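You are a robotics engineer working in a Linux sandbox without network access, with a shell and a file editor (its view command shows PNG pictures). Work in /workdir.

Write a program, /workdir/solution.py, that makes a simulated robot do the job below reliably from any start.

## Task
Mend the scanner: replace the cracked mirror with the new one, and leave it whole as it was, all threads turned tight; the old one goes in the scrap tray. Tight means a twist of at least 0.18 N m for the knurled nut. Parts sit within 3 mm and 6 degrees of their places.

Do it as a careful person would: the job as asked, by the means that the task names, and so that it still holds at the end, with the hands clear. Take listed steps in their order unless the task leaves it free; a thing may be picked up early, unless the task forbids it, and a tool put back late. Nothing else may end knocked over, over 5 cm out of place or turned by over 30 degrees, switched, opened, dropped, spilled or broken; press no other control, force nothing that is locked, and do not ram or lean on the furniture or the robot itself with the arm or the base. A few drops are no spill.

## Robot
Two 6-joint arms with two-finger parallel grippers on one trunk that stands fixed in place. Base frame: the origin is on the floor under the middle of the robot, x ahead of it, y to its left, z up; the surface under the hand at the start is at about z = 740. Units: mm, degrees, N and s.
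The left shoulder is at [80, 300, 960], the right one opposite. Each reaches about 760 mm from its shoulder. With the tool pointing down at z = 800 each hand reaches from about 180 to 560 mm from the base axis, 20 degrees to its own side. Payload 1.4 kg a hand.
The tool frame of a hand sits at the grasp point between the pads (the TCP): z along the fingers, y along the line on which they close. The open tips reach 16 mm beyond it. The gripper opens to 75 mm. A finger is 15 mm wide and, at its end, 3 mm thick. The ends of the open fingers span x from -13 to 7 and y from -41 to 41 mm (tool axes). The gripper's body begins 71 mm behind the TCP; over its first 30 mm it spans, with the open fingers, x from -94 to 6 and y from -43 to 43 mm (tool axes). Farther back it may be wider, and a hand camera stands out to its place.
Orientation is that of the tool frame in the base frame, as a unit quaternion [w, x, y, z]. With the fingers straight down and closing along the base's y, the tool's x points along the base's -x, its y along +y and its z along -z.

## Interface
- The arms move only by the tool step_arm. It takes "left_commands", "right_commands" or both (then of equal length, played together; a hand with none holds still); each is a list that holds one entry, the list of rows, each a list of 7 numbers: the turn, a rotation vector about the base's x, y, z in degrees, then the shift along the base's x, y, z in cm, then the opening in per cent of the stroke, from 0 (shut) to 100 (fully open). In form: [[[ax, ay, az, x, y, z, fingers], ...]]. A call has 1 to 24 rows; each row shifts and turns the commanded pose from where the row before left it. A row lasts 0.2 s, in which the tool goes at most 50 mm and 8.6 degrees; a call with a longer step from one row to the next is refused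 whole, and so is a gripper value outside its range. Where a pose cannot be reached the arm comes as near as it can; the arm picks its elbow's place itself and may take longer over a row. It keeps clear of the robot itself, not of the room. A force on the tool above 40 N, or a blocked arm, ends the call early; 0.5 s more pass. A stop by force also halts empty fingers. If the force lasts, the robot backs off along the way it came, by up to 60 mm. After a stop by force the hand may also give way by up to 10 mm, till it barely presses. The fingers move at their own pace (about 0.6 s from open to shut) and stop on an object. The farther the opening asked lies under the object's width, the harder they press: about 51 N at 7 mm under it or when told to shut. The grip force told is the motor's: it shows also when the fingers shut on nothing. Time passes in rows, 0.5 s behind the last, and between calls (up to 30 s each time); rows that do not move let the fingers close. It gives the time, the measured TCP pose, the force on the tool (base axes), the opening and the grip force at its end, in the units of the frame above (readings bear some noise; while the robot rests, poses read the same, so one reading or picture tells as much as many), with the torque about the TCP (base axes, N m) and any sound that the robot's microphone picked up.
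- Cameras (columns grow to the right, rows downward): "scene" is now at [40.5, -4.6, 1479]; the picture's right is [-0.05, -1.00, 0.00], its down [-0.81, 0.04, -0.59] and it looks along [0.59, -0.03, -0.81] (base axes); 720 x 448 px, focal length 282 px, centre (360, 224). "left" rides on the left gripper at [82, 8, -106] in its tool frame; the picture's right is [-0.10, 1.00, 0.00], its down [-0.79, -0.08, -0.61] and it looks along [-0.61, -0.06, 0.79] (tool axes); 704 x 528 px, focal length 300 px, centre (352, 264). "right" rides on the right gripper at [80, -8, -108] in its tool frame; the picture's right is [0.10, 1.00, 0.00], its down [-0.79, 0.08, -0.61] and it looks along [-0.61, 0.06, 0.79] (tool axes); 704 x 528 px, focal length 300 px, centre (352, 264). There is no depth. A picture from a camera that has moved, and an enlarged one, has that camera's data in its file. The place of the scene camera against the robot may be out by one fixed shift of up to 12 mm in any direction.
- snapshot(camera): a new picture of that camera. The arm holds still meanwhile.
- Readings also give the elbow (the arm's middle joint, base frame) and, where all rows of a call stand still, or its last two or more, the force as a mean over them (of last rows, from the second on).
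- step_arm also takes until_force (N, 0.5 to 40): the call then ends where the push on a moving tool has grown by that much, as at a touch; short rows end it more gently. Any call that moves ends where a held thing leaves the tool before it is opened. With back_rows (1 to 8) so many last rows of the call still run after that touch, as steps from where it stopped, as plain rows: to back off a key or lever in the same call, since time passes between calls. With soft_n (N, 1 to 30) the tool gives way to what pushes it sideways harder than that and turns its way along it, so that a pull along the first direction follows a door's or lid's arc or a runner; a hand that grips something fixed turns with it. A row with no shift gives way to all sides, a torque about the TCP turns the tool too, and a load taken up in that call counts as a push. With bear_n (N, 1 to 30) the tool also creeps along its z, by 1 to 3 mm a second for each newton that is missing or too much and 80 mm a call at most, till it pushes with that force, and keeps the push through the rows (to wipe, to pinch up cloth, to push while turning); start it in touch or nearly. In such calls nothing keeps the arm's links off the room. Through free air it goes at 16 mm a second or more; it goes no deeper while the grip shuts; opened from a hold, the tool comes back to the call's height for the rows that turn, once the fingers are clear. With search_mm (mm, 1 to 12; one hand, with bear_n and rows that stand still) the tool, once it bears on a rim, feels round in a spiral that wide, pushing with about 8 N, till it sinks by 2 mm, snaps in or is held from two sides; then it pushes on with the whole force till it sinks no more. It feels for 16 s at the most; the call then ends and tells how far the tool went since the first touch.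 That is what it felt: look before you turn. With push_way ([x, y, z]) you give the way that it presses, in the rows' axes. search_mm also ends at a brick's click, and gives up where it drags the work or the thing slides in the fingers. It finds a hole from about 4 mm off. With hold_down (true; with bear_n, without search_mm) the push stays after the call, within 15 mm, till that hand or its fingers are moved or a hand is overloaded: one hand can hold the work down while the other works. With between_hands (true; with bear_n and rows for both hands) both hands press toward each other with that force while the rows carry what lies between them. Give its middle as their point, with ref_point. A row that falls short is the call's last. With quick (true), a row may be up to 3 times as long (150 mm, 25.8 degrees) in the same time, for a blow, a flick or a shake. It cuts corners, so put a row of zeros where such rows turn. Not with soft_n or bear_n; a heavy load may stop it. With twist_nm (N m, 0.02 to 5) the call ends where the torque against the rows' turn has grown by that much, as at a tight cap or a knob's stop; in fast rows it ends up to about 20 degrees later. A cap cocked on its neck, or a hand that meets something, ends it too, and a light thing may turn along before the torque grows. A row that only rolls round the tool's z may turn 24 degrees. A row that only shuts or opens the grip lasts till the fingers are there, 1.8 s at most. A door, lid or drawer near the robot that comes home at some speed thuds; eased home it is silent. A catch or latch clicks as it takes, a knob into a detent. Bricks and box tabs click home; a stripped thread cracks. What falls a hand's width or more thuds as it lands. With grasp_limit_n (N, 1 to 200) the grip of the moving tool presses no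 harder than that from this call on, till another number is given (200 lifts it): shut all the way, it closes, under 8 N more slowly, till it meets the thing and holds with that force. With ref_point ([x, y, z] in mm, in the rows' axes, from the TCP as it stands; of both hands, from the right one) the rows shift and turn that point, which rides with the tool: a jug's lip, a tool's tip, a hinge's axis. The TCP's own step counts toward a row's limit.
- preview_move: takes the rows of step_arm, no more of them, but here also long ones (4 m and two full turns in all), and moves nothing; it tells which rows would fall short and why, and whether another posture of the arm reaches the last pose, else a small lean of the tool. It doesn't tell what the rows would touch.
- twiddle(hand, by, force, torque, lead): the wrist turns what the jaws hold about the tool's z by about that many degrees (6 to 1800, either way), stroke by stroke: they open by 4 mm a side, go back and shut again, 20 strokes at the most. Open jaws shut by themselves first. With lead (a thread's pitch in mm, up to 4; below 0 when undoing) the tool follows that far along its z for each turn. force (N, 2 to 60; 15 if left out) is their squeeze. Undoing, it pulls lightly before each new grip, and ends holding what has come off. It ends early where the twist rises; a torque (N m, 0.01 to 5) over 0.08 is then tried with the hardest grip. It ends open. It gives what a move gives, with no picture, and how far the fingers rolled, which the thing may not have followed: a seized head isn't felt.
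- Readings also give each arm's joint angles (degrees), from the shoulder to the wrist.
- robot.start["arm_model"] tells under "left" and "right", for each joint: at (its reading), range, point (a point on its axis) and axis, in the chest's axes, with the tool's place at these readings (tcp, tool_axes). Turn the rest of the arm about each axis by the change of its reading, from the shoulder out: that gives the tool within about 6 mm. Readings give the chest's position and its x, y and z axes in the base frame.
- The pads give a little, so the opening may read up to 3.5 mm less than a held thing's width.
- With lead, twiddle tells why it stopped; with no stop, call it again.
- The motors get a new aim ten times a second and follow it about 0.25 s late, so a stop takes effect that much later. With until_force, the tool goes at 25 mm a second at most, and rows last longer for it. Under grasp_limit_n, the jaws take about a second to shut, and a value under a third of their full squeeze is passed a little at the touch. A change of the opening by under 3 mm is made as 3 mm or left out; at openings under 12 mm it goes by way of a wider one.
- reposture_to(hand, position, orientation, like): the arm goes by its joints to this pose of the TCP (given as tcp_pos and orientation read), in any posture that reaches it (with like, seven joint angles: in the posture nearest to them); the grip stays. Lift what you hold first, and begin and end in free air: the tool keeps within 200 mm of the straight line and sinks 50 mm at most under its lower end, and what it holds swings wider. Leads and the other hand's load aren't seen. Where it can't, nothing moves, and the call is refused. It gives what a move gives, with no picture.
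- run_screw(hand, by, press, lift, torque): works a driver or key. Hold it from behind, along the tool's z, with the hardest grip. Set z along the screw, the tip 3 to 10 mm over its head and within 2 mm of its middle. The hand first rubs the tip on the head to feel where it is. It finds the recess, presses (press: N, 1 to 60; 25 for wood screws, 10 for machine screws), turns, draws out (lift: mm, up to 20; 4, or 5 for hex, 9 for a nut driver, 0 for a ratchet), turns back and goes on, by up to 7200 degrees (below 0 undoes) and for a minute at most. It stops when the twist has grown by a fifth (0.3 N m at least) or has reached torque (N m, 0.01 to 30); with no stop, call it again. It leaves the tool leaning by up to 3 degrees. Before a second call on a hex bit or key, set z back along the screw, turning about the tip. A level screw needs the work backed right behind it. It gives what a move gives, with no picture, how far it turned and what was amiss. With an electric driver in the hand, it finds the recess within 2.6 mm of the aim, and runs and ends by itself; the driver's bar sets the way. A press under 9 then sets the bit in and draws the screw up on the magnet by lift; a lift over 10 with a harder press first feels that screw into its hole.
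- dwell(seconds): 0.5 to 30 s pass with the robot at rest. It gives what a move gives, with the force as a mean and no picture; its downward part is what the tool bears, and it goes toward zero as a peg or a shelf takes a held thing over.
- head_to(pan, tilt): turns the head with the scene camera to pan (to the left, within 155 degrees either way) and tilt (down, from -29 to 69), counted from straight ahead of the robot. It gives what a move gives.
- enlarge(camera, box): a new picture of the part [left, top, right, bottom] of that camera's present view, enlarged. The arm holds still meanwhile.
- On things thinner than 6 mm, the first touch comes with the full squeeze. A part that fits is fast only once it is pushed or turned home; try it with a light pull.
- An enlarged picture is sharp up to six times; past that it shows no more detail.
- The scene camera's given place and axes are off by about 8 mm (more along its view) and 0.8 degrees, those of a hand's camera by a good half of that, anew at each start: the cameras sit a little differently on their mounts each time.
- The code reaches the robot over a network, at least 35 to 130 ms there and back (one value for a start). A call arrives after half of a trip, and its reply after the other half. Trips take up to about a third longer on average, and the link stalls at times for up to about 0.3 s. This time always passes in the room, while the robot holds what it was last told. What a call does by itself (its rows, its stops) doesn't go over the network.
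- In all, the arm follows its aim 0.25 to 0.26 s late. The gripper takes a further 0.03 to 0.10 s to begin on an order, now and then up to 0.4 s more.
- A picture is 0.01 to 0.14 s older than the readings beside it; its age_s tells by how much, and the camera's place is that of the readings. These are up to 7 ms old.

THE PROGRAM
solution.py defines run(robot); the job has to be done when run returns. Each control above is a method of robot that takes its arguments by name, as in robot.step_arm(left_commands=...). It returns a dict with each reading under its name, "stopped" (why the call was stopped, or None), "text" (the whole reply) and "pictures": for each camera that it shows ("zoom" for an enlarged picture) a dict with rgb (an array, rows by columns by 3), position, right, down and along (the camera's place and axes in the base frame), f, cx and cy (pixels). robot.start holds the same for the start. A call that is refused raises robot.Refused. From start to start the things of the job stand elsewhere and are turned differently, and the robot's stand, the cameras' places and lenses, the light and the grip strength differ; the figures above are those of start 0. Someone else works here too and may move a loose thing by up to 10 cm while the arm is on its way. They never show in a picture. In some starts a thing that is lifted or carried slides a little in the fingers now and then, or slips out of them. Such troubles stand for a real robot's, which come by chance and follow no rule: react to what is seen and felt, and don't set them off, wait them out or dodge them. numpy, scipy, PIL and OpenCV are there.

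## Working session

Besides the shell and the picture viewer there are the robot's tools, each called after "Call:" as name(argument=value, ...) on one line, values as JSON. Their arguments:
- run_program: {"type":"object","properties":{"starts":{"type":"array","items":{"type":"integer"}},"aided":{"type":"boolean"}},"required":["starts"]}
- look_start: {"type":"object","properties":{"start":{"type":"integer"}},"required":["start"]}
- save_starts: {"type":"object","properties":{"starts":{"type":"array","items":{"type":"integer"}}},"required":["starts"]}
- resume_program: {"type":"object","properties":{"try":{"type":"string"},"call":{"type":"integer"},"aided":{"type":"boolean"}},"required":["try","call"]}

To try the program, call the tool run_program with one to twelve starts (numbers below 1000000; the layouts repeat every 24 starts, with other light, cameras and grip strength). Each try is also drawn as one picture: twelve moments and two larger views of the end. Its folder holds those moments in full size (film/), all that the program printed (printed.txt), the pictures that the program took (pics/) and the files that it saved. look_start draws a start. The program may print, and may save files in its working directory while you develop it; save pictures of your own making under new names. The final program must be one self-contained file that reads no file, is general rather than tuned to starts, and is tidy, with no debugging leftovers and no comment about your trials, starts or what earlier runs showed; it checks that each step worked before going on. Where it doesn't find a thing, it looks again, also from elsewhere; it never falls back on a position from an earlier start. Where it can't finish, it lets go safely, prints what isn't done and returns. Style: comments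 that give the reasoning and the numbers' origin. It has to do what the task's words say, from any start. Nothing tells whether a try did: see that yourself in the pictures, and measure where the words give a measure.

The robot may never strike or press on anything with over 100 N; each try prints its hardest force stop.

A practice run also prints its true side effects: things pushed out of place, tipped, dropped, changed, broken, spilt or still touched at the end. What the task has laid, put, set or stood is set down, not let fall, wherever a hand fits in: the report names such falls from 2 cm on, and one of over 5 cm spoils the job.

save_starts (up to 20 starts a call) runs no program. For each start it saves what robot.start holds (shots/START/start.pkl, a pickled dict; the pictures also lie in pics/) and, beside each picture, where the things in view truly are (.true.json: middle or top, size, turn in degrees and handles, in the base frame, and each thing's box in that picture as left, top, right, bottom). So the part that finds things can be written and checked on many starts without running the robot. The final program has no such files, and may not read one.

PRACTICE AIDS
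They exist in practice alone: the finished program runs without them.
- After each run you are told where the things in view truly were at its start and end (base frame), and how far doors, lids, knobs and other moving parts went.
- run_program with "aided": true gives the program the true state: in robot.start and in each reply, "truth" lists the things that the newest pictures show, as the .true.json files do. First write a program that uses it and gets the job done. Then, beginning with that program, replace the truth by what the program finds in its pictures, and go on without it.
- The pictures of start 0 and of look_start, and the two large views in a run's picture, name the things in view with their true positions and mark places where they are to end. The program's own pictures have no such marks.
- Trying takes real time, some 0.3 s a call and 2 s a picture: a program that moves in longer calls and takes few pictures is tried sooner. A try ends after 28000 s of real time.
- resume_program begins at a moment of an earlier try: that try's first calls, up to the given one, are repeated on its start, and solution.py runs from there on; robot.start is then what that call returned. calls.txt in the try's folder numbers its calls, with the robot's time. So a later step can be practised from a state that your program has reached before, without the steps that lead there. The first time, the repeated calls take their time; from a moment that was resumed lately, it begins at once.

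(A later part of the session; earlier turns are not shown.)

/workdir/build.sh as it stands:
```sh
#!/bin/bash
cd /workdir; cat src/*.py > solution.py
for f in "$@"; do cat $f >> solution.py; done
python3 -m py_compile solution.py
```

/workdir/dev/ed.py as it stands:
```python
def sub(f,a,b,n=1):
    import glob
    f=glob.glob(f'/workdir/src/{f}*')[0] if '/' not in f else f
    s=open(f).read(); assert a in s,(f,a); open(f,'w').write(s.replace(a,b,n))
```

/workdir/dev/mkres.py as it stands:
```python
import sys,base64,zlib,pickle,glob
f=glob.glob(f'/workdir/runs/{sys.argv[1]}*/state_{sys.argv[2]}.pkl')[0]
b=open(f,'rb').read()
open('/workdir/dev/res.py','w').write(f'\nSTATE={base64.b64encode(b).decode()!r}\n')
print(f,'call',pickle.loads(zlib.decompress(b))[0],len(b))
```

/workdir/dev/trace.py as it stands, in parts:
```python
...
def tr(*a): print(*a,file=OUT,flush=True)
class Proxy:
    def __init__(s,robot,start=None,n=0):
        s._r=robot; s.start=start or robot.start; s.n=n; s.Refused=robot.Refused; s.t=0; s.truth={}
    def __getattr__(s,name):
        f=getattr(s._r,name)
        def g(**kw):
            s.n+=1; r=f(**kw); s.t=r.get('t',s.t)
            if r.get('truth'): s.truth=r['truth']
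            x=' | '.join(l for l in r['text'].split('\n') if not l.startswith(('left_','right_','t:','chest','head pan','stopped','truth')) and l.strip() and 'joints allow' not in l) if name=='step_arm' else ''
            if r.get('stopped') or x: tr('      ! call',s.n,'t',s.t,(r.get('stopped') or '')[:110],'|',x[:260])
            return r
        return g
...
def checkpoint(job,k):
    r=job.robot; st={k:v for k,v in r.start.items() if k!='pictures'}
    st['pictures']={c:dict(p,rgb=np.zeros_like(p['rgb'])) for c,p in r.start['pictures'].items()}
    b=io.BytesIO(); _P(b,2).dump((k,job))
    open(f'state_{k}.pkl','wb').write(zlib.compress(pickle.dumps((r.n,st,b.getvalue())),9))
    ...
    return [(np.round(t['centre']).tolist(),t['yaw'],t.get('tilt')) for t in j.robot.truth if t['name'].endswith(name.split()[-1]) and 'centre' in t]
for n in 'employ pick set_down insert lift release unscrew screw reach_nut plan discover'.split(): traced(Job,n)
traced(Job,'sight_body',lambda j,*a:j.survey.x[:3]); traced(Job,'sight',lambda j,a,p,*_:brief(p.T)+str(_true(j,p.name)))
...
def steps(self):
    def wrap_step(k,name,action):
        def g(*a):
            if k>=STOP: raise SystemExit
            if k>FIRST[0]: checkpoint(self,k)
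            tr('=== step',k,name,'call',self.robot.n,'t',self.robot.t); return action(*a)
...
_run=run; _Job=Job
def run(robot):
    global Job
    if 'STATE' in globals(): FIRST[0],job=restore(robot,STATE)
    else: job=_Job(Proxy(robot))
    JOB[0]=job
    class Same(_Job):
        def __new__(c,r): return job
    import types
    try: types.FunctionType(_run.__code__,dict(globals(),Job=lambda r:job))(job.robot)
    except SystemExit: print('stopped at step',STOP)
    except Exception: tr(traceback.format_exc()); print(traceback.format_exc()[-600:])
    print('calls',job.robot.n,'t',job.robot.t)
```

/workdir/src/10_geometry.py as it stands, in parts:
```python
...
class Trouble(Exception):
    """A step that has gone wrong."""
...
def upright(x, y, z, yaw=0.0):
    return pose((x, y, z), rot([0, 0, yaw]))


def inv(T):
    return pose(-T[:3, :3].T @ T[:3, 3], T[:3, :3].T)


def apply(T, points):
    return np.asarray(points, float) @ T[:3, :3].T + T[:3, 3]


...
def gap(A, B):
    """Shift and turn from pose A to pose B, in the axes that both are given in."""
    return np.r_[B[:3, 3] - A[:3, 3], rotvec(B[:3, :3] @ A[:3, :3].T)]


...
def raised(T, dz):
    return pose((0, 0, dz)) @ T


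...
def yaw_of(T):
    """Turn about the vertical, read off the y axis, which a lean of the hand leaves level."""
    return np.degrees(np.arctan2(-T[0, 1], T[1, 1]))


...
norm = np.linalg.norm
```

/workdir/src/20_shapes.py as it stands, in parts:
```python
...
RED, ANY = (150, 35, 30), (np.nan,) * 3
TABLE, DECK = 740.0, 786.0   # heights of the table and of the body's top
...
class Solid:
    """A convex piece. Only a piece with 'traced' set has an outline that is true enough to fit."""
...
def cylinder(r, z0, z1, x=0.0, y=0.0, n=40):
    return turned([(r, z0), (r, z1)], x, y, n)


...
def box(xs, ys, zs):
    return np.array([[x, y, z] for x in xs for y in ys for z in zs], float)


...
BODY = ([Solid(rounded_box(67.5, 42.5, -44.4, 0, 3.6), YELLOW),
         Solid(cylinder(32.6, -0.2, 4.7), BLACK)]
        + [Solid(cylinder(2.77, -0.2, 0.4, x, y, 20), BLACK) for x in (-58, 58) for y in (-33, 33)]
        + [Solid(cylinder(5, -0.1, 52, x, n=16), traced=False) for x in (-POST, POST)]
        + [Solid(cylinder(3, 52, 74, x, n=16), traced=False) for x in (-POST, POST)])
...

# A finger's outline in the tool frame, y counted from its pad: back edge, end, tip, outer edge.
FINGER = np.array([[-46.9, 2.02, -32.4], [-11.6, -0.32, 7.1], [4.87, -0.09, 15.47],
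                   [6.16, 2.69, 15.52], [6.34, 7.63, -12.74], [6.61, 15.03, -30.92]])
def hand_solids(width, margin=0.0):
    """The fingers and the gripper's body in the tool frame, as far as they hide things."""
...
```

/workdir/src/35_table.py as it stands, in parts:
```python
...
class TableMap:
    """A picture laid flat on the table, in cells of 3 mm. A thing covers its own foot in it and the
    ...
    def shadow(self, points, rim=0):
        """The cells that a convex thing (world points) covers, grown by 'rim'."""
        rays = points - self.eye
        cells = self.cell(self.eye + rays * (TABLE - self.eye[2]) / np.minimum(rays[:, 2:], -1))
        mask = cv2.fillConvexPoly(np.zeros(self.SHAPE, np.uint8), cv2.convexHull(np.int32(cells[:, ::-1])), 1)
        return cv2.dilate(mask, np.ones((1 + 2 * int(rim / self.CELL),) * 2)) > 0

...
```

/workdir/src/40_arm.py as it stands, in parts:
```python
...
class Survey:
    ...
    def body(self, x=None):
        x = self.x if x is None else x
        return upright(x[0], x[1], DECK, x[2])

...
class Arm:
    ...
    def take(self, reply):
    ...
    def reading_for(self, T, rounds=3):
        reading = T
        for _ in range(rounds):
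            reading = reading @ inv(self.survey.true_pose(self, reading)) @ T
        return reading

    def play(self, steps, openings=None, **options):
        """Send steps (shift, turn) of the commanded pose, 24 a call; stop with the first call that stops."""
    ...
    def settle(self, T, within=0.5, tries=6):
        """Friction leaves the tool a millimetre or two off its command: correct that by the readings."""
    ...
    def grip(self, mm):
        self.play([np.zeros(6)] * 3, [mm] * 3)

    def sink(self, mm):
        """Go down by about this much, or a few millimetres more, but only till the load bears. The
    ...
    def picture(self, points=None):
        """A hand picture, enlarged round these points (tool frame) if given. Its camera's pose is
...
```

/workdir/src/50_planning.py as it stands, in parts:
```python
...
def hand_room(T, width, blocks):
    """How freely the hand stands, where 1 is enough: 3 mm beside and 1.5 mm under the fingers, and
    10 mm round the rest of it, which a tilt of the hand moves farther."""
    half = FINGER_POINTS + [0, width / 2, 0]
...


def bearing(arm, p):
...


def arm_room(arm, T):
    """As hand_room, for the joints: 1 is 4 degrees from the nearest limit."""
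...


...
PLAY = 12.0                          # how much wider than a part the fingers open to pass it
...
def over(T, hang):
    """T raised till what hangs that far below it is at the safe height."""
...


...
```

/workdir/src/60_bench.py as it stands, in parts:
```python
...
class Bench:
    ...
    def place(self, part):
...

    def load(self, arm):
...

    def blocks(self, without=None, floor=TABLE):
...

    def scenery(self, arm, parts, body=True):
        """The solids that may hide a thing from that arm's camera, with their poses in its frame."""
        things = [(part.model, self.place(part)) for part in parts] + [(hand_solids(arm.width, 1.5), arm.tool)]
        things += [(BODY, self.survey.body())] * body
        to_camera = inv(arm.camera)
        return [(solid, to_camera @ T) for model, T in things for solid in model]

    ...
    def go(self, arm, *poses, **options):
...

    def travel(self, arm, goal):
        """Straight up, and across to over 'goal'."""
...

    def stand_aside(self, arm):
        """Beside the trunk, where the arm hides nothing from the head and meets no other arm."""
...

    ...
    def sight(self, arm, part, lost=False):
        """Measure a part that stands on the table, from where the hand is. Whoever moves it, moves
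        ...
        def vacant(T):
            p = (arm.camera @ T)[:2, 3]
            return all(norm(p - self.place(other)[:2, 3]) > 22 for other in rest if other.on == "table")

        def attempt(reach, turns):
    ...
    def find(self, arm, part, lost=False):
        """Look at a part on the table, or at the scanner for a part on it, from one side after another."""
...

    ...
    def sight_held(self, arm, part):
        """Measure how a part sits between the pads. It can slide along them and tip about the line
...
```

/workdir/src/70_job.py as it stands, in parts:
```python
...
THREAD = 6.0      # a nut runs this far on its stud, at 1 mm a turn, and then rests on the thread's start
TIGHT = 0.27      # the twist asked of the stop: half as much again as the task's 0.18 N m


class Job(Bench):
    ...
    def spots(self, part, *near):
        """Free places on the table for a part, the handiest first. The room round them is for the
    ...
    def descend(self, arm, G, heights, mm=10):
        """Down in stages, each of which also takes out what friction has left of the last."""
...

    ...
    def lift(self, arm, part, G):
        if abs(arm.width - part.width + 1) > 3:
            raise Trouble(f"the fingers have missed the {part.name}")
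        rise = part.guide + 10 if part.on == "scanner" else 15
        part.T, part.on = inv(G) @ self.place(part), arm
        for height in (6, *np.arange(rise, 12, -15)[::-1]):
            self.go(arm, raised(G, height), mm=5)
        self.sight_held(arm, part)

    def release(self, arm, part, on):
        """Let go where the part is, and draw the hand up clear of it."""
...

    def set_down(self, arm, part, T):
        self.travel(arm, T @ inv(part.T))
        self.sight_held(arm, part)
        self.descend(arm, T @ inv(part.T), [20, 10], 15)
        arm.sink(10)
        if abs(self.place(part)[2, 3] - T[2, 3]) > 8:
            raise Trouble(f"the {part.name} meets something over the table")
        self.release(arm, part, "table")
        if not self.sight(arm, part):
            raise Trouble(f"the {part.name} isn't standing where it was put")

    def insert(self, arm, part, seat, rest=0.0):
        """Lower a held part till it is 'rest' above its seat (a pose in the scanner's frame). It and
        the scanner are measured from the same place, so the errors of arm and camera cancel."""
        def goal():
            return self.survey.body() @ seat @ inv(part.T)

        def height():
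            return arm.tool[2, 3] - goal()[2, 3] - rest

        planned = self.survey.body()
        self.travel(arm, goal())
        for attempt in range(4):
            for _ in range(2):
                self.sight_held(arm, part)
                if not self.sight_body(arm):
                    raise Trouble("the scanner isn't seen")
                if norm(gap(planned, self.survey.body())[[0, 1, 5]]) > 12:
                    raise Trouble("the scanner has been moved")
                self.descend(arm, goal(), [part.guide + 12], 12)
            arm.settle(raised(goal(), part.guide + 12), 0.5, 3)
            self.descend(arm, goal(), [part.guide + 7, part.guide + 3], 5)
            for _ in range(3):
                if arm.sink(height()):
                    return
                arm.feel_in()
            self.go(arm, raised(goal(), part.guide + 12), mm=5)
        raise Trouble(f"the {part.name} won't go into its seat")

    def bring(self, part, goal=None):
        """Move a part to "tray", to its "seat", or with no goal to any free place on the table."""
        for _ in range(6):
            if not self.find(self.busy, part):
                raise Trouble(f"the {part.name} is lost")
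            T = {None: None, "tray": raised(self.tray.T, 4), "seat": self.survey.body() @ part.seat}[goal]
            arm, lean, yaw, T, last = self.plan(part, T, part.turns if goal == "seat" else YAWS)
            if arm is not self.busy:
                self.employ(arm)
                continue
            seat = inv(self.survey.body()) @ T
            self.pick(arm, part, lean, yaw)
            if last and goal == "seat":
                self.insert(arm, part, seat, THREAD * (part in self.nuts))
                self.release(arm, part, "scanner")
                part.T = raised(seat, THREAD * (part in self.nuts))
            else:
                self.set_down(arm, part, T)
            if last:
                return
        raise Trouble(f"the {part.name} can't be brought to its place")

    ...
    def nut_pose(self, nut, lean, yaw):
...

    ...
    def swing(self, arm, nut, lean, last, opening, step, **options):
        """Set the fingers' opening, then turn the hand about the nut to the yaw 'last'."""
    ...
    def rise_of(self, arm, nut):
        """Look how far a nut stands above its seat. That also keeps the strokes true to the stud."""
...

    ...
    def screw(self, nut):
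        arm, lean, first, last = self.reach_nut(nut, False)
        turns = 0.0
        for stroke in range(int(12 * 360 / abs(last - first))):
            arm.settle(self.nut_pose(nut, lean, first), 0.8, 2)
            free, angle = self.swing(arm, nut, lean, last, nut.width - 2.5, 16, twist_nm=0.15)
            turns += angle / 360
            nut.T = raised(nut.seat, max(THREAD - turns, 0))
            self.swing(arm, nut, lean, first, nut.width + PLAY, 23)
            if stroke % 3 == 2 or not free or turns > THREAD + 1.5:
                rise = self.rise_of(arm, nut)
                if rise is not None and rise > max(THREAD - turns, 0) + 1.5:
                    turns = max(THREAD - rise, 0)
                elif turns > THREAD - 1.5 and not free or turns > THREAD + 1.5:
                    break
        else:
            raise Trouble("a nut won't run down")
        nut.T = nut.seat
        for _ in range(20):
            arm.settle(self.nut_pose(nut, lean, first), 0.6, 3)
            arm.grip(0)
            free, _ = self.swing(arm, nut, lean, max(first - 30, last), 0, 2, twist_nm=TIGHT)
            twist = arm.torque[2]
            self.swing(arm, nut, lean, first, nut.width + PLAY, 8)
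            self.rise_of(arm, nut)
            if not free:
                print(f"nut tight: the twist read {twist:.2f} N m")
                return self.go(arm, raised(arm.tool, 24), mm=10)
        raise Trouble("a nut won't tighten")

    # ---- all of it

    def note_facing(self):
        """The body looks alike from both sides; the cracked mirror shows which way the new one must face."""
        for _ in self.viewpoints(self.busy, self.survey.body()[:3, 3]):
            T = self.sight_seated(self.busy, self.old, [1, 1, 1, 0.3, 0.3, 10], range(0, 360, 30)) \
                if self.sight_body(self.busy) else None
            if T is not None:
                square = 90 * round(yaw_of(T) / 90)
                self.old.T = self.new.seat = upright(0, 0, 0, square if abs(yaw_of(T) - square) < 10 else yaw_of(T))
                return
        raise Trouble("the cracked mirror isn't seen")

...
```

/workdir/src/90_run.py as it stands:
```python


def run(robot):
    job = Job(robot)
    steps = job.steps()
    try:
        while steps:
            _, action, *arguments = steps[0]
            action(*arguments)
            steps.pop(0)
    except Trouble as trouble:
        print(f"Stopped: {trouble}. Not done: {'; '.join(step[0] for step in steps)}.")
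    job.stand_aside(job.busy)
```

```bash
cd /workdir; awk '/=== step 5/,0' runs/017_start33/trace.txt | cut -c1-200 | grep -v "sight_body" | tail -110
```

```text
=== step 5 take the laser head off call 181 t 351.7
      fit#51 reach 8 n 151 share 0.99 [-0.5  0.5 -0.3  0.2 -0.  -0.1] 0.1s
> plan laser head None range(0, 360, 10) call 184 t 355.9
< plan laser head None range(0, 360, 10)  = (right 15 250 [330.0 -405.0 740.0 y90] True) 
> pick right laser head 15 250 call 184 t 355.9
      fit#52 reach 8 n 159 share 0.98 [ 0.3 -0.  -0.1  0.1 -0.  -0. ] 0.1s
      fit#53 reach 8 n 160 share 0.98 [-0.1 -0.2 -0.1  0.   0.  -0. ] 0.1s
 < grip 26.5  = None F[-1.9 -0.8  0. ] Tz 0.03 w 30.8
 > lift right laser head [384.9 -200.5 865.3 y12] call 192 t 364.9
      fit#54 reach 2 n 116 share 0.84 [ 1.3  0.   1.3 -0.2 -0.2  0.1] 0.0s
      fit#55 reach 12 n 117 share 0.84 [ 1.4  0.   1.4 -0.2  0.3  0.2] 0.1s
  < sight_held right laser head  = None F[ 0.8 -0.2 -2.3] Tz 0.02 w 30.8 part-in-body [ 0.5 -2.2 33.  -0.1  0.2  0.5]
> set_down right laser head [330.0 -405.0 740.0 y90] call 196 t 368.6
      fit#56 reach 2 n 128 share 0.92 [-0.1  0.   0.1  0.   0.1  0.1] 0.0s
      fit#57 reach 12 n 128 share 0.92 [-0.1  0.   0.1  0.   0.1  0.1] 0.1s
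 < sight_held right laser head  = None F[-4.4  0.8 -2.3] Tz 0.02 w 30.8 part-in-body [-143.4  158.4   49.6    0.3    0.1  -32.5]
 < sink 10  = True F[-2.1  1.2  7.5] Tz -0.03 w 30.8 part-in-body [-142.1  158.7  -98.7   -0.2    0.1  -32. ]
 > release right laser head table call 203 t 380.6
  < grip 44.0  = None F[-2.2  1.2  2.3] Tz 0.02 w 43.8
      fit#58 reach 10 n 186 share 0.97 [-0.3  0.2 -0.3  0.2  0.2 -0. ] 0.1s
 < sight right laser head  = True [329.5 -404.9 739.0 y90][([323.0, -409.0, 756.0], -90.0, 0)]
=== step 6 take the window off call 206 t 383.4
      fit#59 reach 8 n 203 share 0.98 [-0.4  0.2 -0.3 -0.1 -0.  -0. ] 0.1s
> plan window None range(0, 360, 10) call 209 t 387.9
< plan window None range(0, 360, 10)  = (right 15 220 [330.0 -15.0 740.0 y-140] True) 
> pick right window 15 220 call 209 t 387.9
      fit#60 reach 8 n 157 share 0.96 [-0.   0.1  0.4  0.  -0.1  0.1] 0.1s
      fit#61 reach 8 n 152 share 0.96 [ 0.4 -0.1 -0.4  0.  -0.1  0. ] 0.1s
 < grip 50.5  = None F[ 0.2 -0.3  1.9] Tz 0.02 w 54.9
 > lift right window [385.0 -198.6 829.3 y-18] call 217 t 397.9
      fit#62 reach 2 n 138 share 0.68 [ 0.6  0.1 -0.5  0.3 -0.1 -0.3] 0.0s
      fit#63 reach 12 n 138 share 0.68 [ 0.6  0.1 -0.5  0.3 -0.1 -0.3] 0.1s
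  < sight_held right window  = None F[ 3.2  0.1 -1.9] Tz 0.04 w 54.9 part-in-body [-0.3 -0.6 27.6 -0.3  0.  -0. ]
> set_down right window [330.0 -15.0 740.0 y-140] call 221 t 401.2
      fit#64 reach 2 n 170 share 0.83 [ 0.   0.2  0.  -0.1  0.1 -0.1] 0.0s
      fit#65 reach 12 n 170 share 0.83 [ 0.   0.2  0.  -0.1  0.1 -0.1] 0.1s
 < sight_held right window  = None F[-2.3 -1.2 -1.3] Tz 0.00 w 54.9 part-in-body [186.1 -49.3 101.3   0.3   0.1  97. ]
 < sink 10  = True F[-1.4 -1.6  7.5] Tz 0.03 w 54.9 part-in-body [188.4 -48.4 -44.8   0.2  -0.3  98.1]
 > release right window table call 228 t 416.2
  < grip 68.0  = None F[0.3 0.1 1.2] Tz 0.01 w 67.9
      fit#66 reach 10 n 180 share 0.74 [ 0.1  0.5  0.2 -0.5  0.2  1.9] 0.1s
 < sight right window  = True [329.2 -15.0 741.4 y-138][([325.0, -21.0, 766.0], 41.0, 0)]
=== step 7 take the light shield off call 231 t 419.5
      fit#67 reach 8 n 245 share 0.93 [-0.5  0.1 -0.2 -0.1 -0.1 -0.1] 0.1s
> plan light shield None range(0, 360, 10) call 234 t 425.1
< plan light shield None range(0, 360, 10)  = (right 10 200 [435.0 -420.0 740.0 y-170] True) 
> pick right light shield 10 200 call 234 t 425.1
      fit#68 reach 8 n 236 share 0.93 [-1.   0.1  0.6  0.1 -0.  -0.1] 0.1s
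      fit#69 reach 8 n 238 share 0.92 [-0.  -0.  -0.4 -0.   0.1 -0.1] 0.1s
 < grip 41.5  = None F[ 0.4 -0.3  1.8] Tz -0.03 w 45.8
 > lift right light shield [386.0 -198.0 809.6 y-38] call 241 t 434.1
      fit#70 reach 2 n 162 share 0.88 [-0.   0.   0.1 -0.1  0.2 -0.1] 0.0s
      fit#71 reach 12 n 166 share 0.90 [-0.   0.   0.1 -0.1  0.1  0.7] 0.2s
  < sight_held right light shield  = None F[ 4.9  2.8 -0.7] Tz -0.05 w 45.8 part-in-body [-0.4  0.8 58.5  0.  -0.3 -0.2]
> set_down right light shield [435.0 -420.0 740.0 y-170] call 247 t 440.4
      fit#72 reach 2 n 168 share 0.92 [ 0.1  0.  -0.1  0.  -0.1 -0.9] 0.0s
      fit#73 reach 12 n 168 share 0.92 [ 0.1  0.  -0.1  0.  -0.1 -0.9] 0.2s
 < sight_held right light shield  = None F[-3.4  1.3 -1.3] Tz -0.05 w 45.8 part-in-body [-210.1   77.3  100.8    0.1    0.3   66.9]
 < sink 10  = True F[ 0.3 -0.   8.5] Tz 0.01 w 45.8 part-in-body [-210.5   77.8  -46.5    0.2    0.1   67.9]
 > release right light shield table call 254 t 454.2
  < grip 59.0  = None F[ 0.3 -0.1  3.1] Tz 0.00 w 58.8
      fit#74 reach 10 n 205 share 0.94 [ 0.2  0.9  1.2  0.3 -0.1  1. ] 0.1s
 < sight right light shield  = True [434.7 -420.3 740.7 y-169][([427.0, -425.0, 749.0], 10.0, 0)]
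=== step 8 see which way the mirror faces call 257 t 456.9
      fit#75 reach 8 n 247 share 0.89 [-0.3  0.1 -0.1 -0.1 -0.1 -0. ] 0.1s
      fit#76 reach 3 n 171 share 0.96 [  -0.4    0.    -0.1    0.    -0.1 -179.1] 0.2s
< sight_seated right cracked mirror (1 1 1 0.3 0.3 10) range(0, 360, 30)  = [-0.4 0.0 -0.1 y-179] 
=== step 9 put the cracked mirror in the scrap tray call 261 t 461.9
      fit#77 reach 8 n 243 share 0.99 [ 0.7 -0.2 -0.1 -0.1 -0.1  0.1] 0.0s
> plan cracked mirror [484.3 -5.4 743.5 y70] range(0, 360, 10) call 263 t 463.7
< plan cracked mirror [484.3 -5.4 743.5 y70] range(0, 360, 10)  = (right 20 70 [484.3 -5.4 743.5 y-80] True) 
> pick right cracked mirror 20 70 call 263 t 463.7
      fit#78 reach 8 n 251 share 0.97 [ 0.5 -0.3 -0.2 -0.1  0.   0.1] 0.0s
      fit#79 reach 8 n 231 share 0.97 [ 0.5  0.2  0.  -0.  -0.1  0. ] 0.0s
 < grip 24.5  = None F[0.1 0.6 0.8] Tz -0.01 w 29.0
 > lift right cracked mirror [384.2 -200.7 809.0 y12] call 272 t 474.8
      fit#80 reach 2 n 122 share 0.74 [ 0.7  0.1  0.2  0.  -0.   0.9] 0.0s
      fit#81 reach 12 n 122 share 0.74 [ 0.7  0.1  0.2  0.  -0.   0.9] 0.2s
  < sight_held right cracked mirror  = None F[ 1.4 -0.9 -3.9] Tz -0.01 w 29.0 part-in-body [   0.7    0.3   26.9    0.1    0.2 -178.9]
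> set_down right cracked mirror [484.3 -5.4 743.5 y-80] call 276 t 478.1
      fit#82 reach 2 n 129 share 0.78 [ 0.   0.  -0.   0.  -0.2  0.3] 0.0s
      fit#83 reach 12 n 129 share 0.78 [ 0.   0.  -0.   0.  -0.2  0.3] 0.2s
 < sight_held right cracked mirror  = None F[-7.2 -6.  -2. ] Tz -0.05 w 29.0 part-in-body [ 112.7 -183.9  101.3    0.1    0.2  157.9]
 < sink 10  = True F[-3.9 -2.2  7.6] Tz 0.02 w 29.0 part-in-body [ 112.9 -185.5  -40.     0.1    0.1  157.4]
 > release right cracked mirror table call 282 t 489.1
  < grip 42.0  = None F[-1.9 -1.3  3.2] Tz 0.00 w 42.0
      fit#84 reach 10 n 0 share 0.00 [0. 0. 0. 0. 0. 0.] 0.0s
      fit#85 reach 120 n 18 share 0.60 [ 27.3 -16.   -0.   -0.    0.  178. ] 1.7s
 < sight right cracked mirror  = False [484.7 -5.2 746.0 y-80][([575.0, -216.0, 764.0], 86.0, 0), ([478.0, -12.0, 768.0], -81.0, 0)]
```

```bash
cd /workdir && python3 - <<'EOF'
exec(open('/workdir/dev/ed.py').read())
sub('20','''
# A finger's outline''','''TRAY_WALLS = [Solid(box(xs, ys, (0, 30)), RED) for s in (-1, 1)
              for xs, ys in (((62 * s, 65 * s), (-55, 55)), ((-65, 65), (52 * s, 55 * s)))]

# A finger's outline''')
sub('60','''        things = [(part.model, self.place(part)) for part in parts] + [(hand_solids(arm.width, 1.5), arm.tool)]
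        things += [(BODY, self.survey.body())] * body
''','''        things = [(TRAY_WALLS if part is self.tray else part.model, self.place(part)) for part in parts]
        things += [(hand_solids(arm.width, 1.5), arm.tool)] + [(BODY, self.survey.body())] * body
''')
sub('60','''            return all(norm(p - self.place(other)[:2, 3]) > 22 for other in rest if other.on == "table")
''','''            return all(norm(p - other.T[:2, 3]) > 22 for other in rest
                       if other.on == "table" and self.tray not in (part, other))
''')
EOF
python3 dev/mkres.py 017 9; ./build.sh dev/trace.py dev/res.py
```

```text
/workdir/runs/017_start33/state_9.pkl call 261 41262
```

Call:
resume_program(try="017_start33", call=261, aided=true)

```text
start 33: the program ran to its end; ended at 1031 s after 351 calls; force stops 0; side effects: none; picture: runs/018_start33/film.png
truly, at the start (base frame, mm): scanner body middle [382.0, -205.0, 800.0], turned -58.0 degrees; mirror middle [575.0, -216.0, 764.0], turned 86.0 degrees; light shield middle [382.0, -205.0, 795.0], turned -58.0 degrees; scanner window middle [382.0, -205.0, 812.0], turned -58.0 degrees; laser head middle [382.0, -205.0, 854.0], turned -58.0 degrees; knurled nut middle [355.0, -160.0, 854.0], turned -58.0 degrees; knurled nut middle [410.0, -249.0, 854.0], turned -58.0 degrees; cracked mirror middle [382.0, -205.0, 810.0], turned -58.0 degrees; scan scrap top [478.0, -15.0, 744.0], turned -112.0 degrees; scrap tray middle [478.0, -15.0, 755.0], turned -112.0 degrees
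truly, at the end (base frame, mm): scanner body middle [382.0, -205.0, 800.0], turned -58.0 degrees; light shield middle [381.0, -205.0, 795.0], turned -60.0 degrees; scanner window middle [382.0, -206.0, 812.0], turned -48.0 degrees; laser head middle [382.0, -205.0, 854.0], turned -58.0 degrees; knurled nut middle [355.0, -161.0, 854.0], turned -7.0 degrees; knurled nut middle [409.0, -250.0, 854.0], turned -13.0 degrees; cracked mirror middle [480.0, -13.0, 768.0], turned -84.0 degrees; scan scrap top [479.0, -15.0, 744.0], turned -112.0 degrees
nut tight: the twist read -0.03 N m
nut tight: the twist read -0.05 N m
calls 612 t 1030.5
```

```bash
cd /workdir; awk '/=== step 10/,0' runs/018_start33/trace.txt | cut -c1-170 | grep -E "step|sink|feel|!|seated|plan|0 2 |22.1x| 8 +=|sight right" | grep -v "> plan"; cp solution.py /tmp/sol_018.py
```

```text
=== step 10 fit the new mirror call 283 t 490.4
< sight right new mirror False  = True [582.3 -207.3 742.1 y86][([575.0, -216.0, 764.0], 86.0, 0), ([480.0, -13.0, 768.0], -84.0, 0)]
< plan new mirror [388.2 -199.9 786.0 y-58] (0)  = (right 45 240 [495.0 -165.0 740.0 y-140] False) 
 < sight right new mirror  = True [581.6 -207.0 741.8 y86][([575.0, -216.0, 764.0], 86.0, 0), ([480.0, -13.0, 768.0], -84.0, 0)]
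 < sink 10  = True F[ 2.1 -1.7  8.4] Tz 0.03 w 29.0 part-in-body [ -24.9 -109.2  -45.8    0.5   -1.   -82.6]
 < sight right new mirror  = True [491.7 -162.6 741.4 y-141][([487.0, -171.0, 764.0], -141.0, 0), ([480.0, -13.0, 768.0], -84.0, 0)]
< sight right new mirror False  = True [493.7 -163.7 740.7 y-141][([487.0, -171.0, 764.0], -141.0, 0), ([480.0, -13.0, 768.0], -84.0, 0)]
< plan new mirror [388.2 -199.9 786.0 y-58] (0)  = (right 10 100 [388.2 -199.9 786.0 y-58] True) 
 < sight right new mirror  = True [494.2 -164.7 741.1 y-141][([487.0, -171.0, 764.0], -141.0, 0), ([480.0, -13.0, 768.0], -84.0, 0)]
 < sink 21.4  = True F[-0.5 -0.2  7.8] Tz 0.00 w 29.0 part-in-body [-0.3 -0.  -0.6 -0.  -0.  -0. ]
=== step 11 fit the light shield call 335 t 569.9
< sight right light shield False  = True [434.2 -420.8 739.4 y-168][([427.0, -425.0, 749.0], 10.0, 0)]
< plan light shield [388.1 -199.8 786.0 y122] range(0, 360, 10)  = (right 10 200 [388.1 -199.8 786.0 y122] True) 
 < sight right light shield  = True [434.6 -419.4 740.3 y-168][([427.0, -425.0, 749.0], 10.0, 0)]
 < sink 51.6  = True F[0.6 0.7 7.8] Tz 0.01 w 45.8 part-in-body [ 0.2 -0.3 -0.4 -0.1 -0.1 -0.1]
=== step 12 fit the window call 365 t 612.9
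< sight right window False  = True [329.3 -14.3 739.5 y-137][([325.0, -21.0, 766.0], 41.0, 0)]
< plan window [388.2 -199.7 786.0 y122] range(0, 360, 10)  = (right 15 210 [388.2 -199.7 786.0 y132] True) 
 < sight right window  = True [329.1 -15.0 740.7 y-137][([325.0, -21.0, 766.0], 41.0, 0)]
 < sink 21.2  = True F[0.3 0.6 7.3] Tz -0.02 w 54.9 part-in-body [ 0.2 -0.5 -1.4 -0.1 -0.   9.8]
=== step 13 fit the laser head call 395 t 655.1
< sight right laser head False  = True [329.5 -404.4 739.3 y90][([323.0, -409.0, 756.0], -90.0, 0)]
< plan laser head [388.2 -199.8 838.0 y122] (0 180)  = (right 15 250 [388.2 -199.8 838.0 y122] True) 
 < sight right laser head  = True [329.5 -404.5 739.5 y90][([323.0, -409.0, 756.0], -90.0, 0)]
 < sink 24.1  = True F[-1.3 -0.6  6.9] Tz -0.03 w 30.8 part-in-body [ 0.4 -0.2 -0.7 -0.3  0.3  0.2]
=== step 14 put a nut on call 428 t 695.7
< sight right nut False  = True [435.3 -330.1 740.2 y105][([294.0, -112.0, 747.0], 80.0, 0), ([429.0, -335.0, 747.0], -6.0, 0)]
< plan nut [416.0 -243.8 846.0 y122] range(0, 360, 10)  = (right 15 270 [416.0 -243.8 846.0 y122] True) 
 < sight right nut  = True [435.7 -329.8 739.7 y108][([294.0, -112.0, 747.0], 80.0, 0), ([429.0, -335.0, 747.0], -6.0, 0)]
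 < sink 10.4  = True F[0.4 0.2 7. ] Tz -0.04 w 25.5 part-in-body [-0.2 -0.4  5.6 -0.5 -0.1 -0. ]
=== step 15 turn the nut tight call 455 t 726.5
 < sight_seated right nut (0.3 0.3 3 0.3 0.3 0.1) {'lifts': (-3, 0, 3)} = [-51.9 -0.1 65.0 y0] 
 < sight_seated right nut (0.3 0.3 3 0.3 0.3 0.1) {'lifts': (-3, 0, 3)} = [-51.0 -0.4 62.0 y0] 
 < sight_seated right nut (0.3 0.3 3 0.3 0.3 0.1) {'lifts': (-3, 0, 3)} = [-51.9 -0.4 60.9 y0] 
      ! call 505 t 842.6 stopped in row 7 (right hand): the torque grew by the amount asked; the commanded pose is now the measured one | 
 < sight_seated right nut (0.3 0.3 3 0.3 0.3 0.1) {'lifts': (-3, 0, 3)} = [-53.0 0.2 60.8 y-0] 
      ! call 510 t 849.3 stopped in row 7 (right hand): the torque grew by the amount asked; the commanded pose is now the measured one | 
 < swing right nut 15 79.0 0 2 {'twist_nm': 0.27} = (False 5.5) F[-4.4 -0.6  0.5] Tz -0.03 w 25.5
 < swing right nut 15 109.0 38.6 8  = (True 5.2) F[-3.2  0.1 -1.8] Tz -0.05 w 38.5
 < sight_seated right nut (0.3 0.3 3 0.3 0.3 0.1) {'lifts': (-3, 0, 3)} = [-52.8 -0.3 60.5 y0] 
=== step 16 put a nut on call 514 t 852.6
< sight right nut False  = True [299.9 -106.4 738.1 y-173][([294.0, -112.0, 747.0], 80.0, 0), ([410.0, -250.0, 854.0], -13.0, 0)]
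< plan nut [360.1 -156.0 846.0 y122] range(0, 360, 10)  = (right 10 270 [360.1 -156.0 846.0 y122] True) 
 < sight right nut  = True [299.3 -106.8 740.9 y-174][([294.0, -112.0, 747.0], 80.0, 0), ([410.0, -250.0, 854.0], -13.0, 0)]
 < sink 10.6  = True F[1.9 1.  7.4] Tz 0.00 w 25.5 part-in-body [ 0.1  0.2  6.3 -0.1  0.  -0.1]
=== step 17 turn the nut tight call 548 t 895.8
 < sight_seated right nut (0.3 0.3 3 0.3 0.3 0.1) {'lifts': (-3, 0, 3)} = [52.4 -0.2 63.7 y-0] 
 < sight_seated right nut (0.3 0.3 3 0.3 0.3 0.1) {'lifts': (-3, 0, 3)} = [52.4 -0.3 62.1 y-0] 
 < sight_seated right nut (0.3 0.3 3 0.3 0.3 0.1) {'lifts': (-3, 0, 3)} = [51.6 0.3 60.9 y-0] 
      ! call 597 t 1009.4 stopped in row 5 (right hand): the torque grew by the amount asked; the commanded pose is now the measured one | 
 < sight_seated right nut (0.3 0.3 3 0.3 0.3 0.1) {'lifts': (-3, 0, 3)} = [52.1 -0.1 59.5 y0] 
      ! call 605 t 1018.8 stopped in row 5 (right hand): the torque grew by the amount asked; the commanded pose is now the measured one | 
 < swing right nut 15 95.6 0 2 {'twist_nm': 0.27} = (False 3.1) F[-0.1 -0.4  0.8] Tz -0.05 w 25.5
 < swing right nut 15 125.6 38.6 8  = (True 2.6) F[ 3.9  2.4 -0.8] Tz -0.08 w 38.5
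 < sight_seated right nut (0.3 0.3 3 0.3 0.3 0.1) {'lifts': (-3, 0, 3)} = [52.2 -0.2 59.6 y0] 
```

View /workdir/runs/018_start33/film.png

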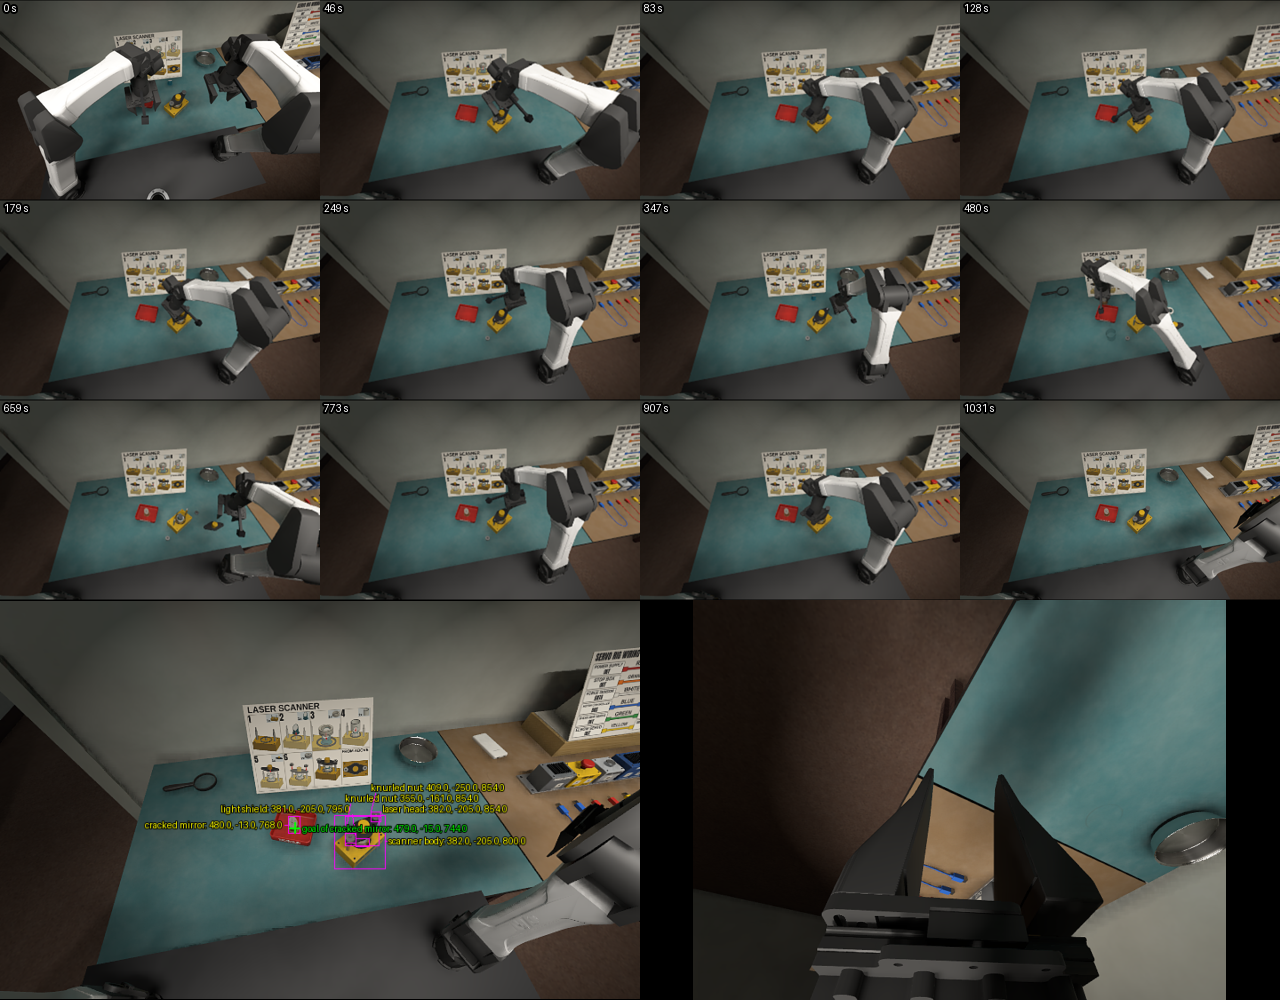

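```bash
cd /workdir && python3 - <<'EOF'
exec(open('/workdir/dev/ed.py').read())
s=open('/workdir/src/70_job.py').read()
a=s.index("        nut.T = nut.seat\n        for _ in range(20):"); b=s.index("    # ---- all of it")
s=s[:a]+'''        nut.T = nut.seat
        self.tighten(arm, nut, lean, first, last)

    def tighten(self, arm, nut, lean, first, last):
        """With the hardest grip, since a lighter one slips on the knurl. The torque stop discounts the
        joints' friction but leaves nothing to read, so the last degrees are turned step by step."""
        for _ in range(20):
            arm.settle(self.nut_pose(nut, lean, first), 0.6, 3)
            arm.grip(0)
            free, angle = self.swing(arm, nut, lean, first - min(30, (first - last) / 2), 0, 2, twist_nm=SNUG)
            twists = [0.0, 0.0]
            while not free and np.mean(twists[-2:]) < TIGHT and len(twists) < 14:
                angle += 2
                step = gap(*(arm.reading_for(self.nut_pose(nut, lean, first - a)) for a in (angle - 2, angle)))
                arm.play([step, np.zeros(6)])
                twists.append(arm.torque[2])
            self.swing(arm, nut, lean, first, nut.width + PLAY, 8)
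            self.rise_of(arm, nut)
            twist = np.convolve(twists, [0.5, 0.5]).max()
            if twist > SNUG + 0.03:
                print(f"A nut is tight: the twist read {twist:.2f} N m.")
                return self.go(arm, raised(arm.tool, 24), mm=10)
        raise Trouble("a nut won't tighten")

'''+s[b:]
s=s.replace('''TIGHT = 0.27      # the twist asked of the stop: half as much again as the task's 0.18 N m
''','''SNUG = 0.27       # the twist asked of the torque stop: half as much again as the task's 0.18 N m
TIGHT = 0.36      # the twist to be read, friction (0.1 at most) included; at 0.5 the scanner turns on the table
''')
a=s.index("    def set_down("); b=s.index("    def insert(")
s=s[:a]+'''    def holds(self, arm, part):
        return abs(arm.width - part.width + 1) < 3

    def fits(self, arm, part, T, least):
        """Whether the hand has room to put its load at T."""
        G = T @ inv(part.T)
        return min(arm_room(arm, G), hand_room(G, part.width + PLAY, self.blocks(floor=T[2, 3] - 2))) > least

    def check_spot(self, arm, part, T):
        """Something may have been put there since the head looked."""
        table = TableMap(arm.picture(), arm.camera)
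        hidden = table.shadow(apply(self.place(part), part.points), 12) | ~table.seen
        taken = table.shadow(cylinder(part.radius + 12, 0, 0) + [*T[:2, 3], TABLE]) & ~hidden & ~table.bare
        if taken.sum() > 25:
            self.map.bare &= ~taken
            raise Trouble(f"the place for the {part.name} is taken")

    def set_down(self, arm, part, T, in_tray=False):
        self.travel(arm, T @ inv(part.T))
        self.sight_held(arm, part)
        if in_tray:
            if not (self.sight(arm, self.tray) or self.find(arm, self.tray)):
                raise Trouble("the scrap tray is lost")
            T = upright(*self.tray.T[:2, 3], T[2, 3], yaw_of(T))
            self.travel(arm, T @ inv(part.T))
        else:
            self.check_spot(arm, part, T)
        if not self.fits(arm, part, T, 0.3):
            raise Trouble(f"the hand has no room to put the {part.name} down")
        self.descend(arm, T @ inv(part.T), [20, 10], 15)
        arm.sink(10)
        if abs(self.place(part)[2, 3] - T[2, 3]) > 8:
            raise Trouble(f"the {part.name} meets something over the table")
        self.release(arm, part, "table")
        if not self.sight(arm, part):
            raise Trouble(f"the {part.name} isn't standing where it was put")

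    def park(self, arm, part):
        """Put a held part on any free place that this grip reaches."""
        for (_, spot), roll in product(zip(range(15), self.spots(part, self.place(part))), (0, 35, -35, 70, -70)):
            T = spot @ upright(0, 0, 0, bearing(arm, spot[:3, 3]) + roll - yaw_of(inv(part.T)))
            if self.fits(arm, part, T, 0.6):
                return self.set_down(arm, part, T)
        raise Trouble(f"no place is free for the {part.name}")

    def recover(self):
        """After a mishap: empty the hand, gently, and get it clear of the work."""
        arm = self.busy
        if arm is None:
            return
        arm.take(self.robot.dwell(seconds=0.5))
        part = self.load(arm)
        if part is not None and self.holds(arm, part):
            return self.park(arm, part)
        if part is not None:
            part.on, part.T = "table", upright(*self.place(part)[:2, 3], TABLE, yaw_of(self.place(part)))
        arm.grip(max(arm.opening, (arm.width if part is None else part.width) + 6))
        self.go(arm, over(arm.tool, 18), mm=8)

'''+s[b:]
s=s.replace('''        if abs(arm.width - part.width + 1) > 3:
            raise Trouble(f"the fingers have missed''','''        if not self.holds(arm, part):
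            raise Trouble(f"the fingers have missed''')
s=s.replace('''                if norm(gap(planned, self.survey.body())[[0, 1, 5]]) > 12:
                    raise Trouble("the scanner has been moved")
''','''                if not self.fits(arm, part, self.survey.body() @ seat, 0.3):
                    raise Trouble(f"the hand has no room to fit the {part.name}")
                if norm(gap(arm.tool, goal())[[0, 1, 5]]) > 8:
                    self.travel(arm, goal())
                    continue
''').replace('''        planned = self.survey.body()
        self.travel(arm, goal())''','''        self.travel(arm, goal())''')
s=s.replace("self.set_down(arm, part, T)\n            if last:","self.set_down(arm, part, T, last and goal == \"tray\")\n            if last:")
open('/workdir/src/70_job.py','w').write(s)
open('/workdir/src/90_run.py','w').write('''

def run(robot):
    job = Job(robot)
    steps, mishaps = job.steps(), 0
    while steps and mishaps < 6:
        name, action, *arguments = steps[0]
        try:
            if mishaps:
                job.recover()
            action(*arguments)
        except (Trouble, robot.Refused) as trouble:
            print(f"While trying to {name}: {trouble}.")
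            mishaps += 1
        else:
            steps, mishaps = steps[1:], 0
    if steps:
        print(f"Not done: {'; '.join(step[0] for step in steps)}.")
    job.stand_aside(job.busy)
''')
sub('/workdir/dev/trace.py'," discover'"," discover recover park tighten'")
sub('/workdir/dev/trace.py',"            if k>FIRST[0]: checkpoint(self,k)","            if k>LAST.get('k',FIRST[0]): checkpoint(self,k); LAST['k']=k")
sub('/workdir/dev/trace.py',"class Proxy:","""_ti=Trouble.__init__
def _tinit(s,*a): _ti(s,*a); tr('!!! TROUBLE',*a)
Trouble.__init__=_tinit
class Proxy:""")
EOF
./build.sh dev/trace.py
```

```text
(no output)
```

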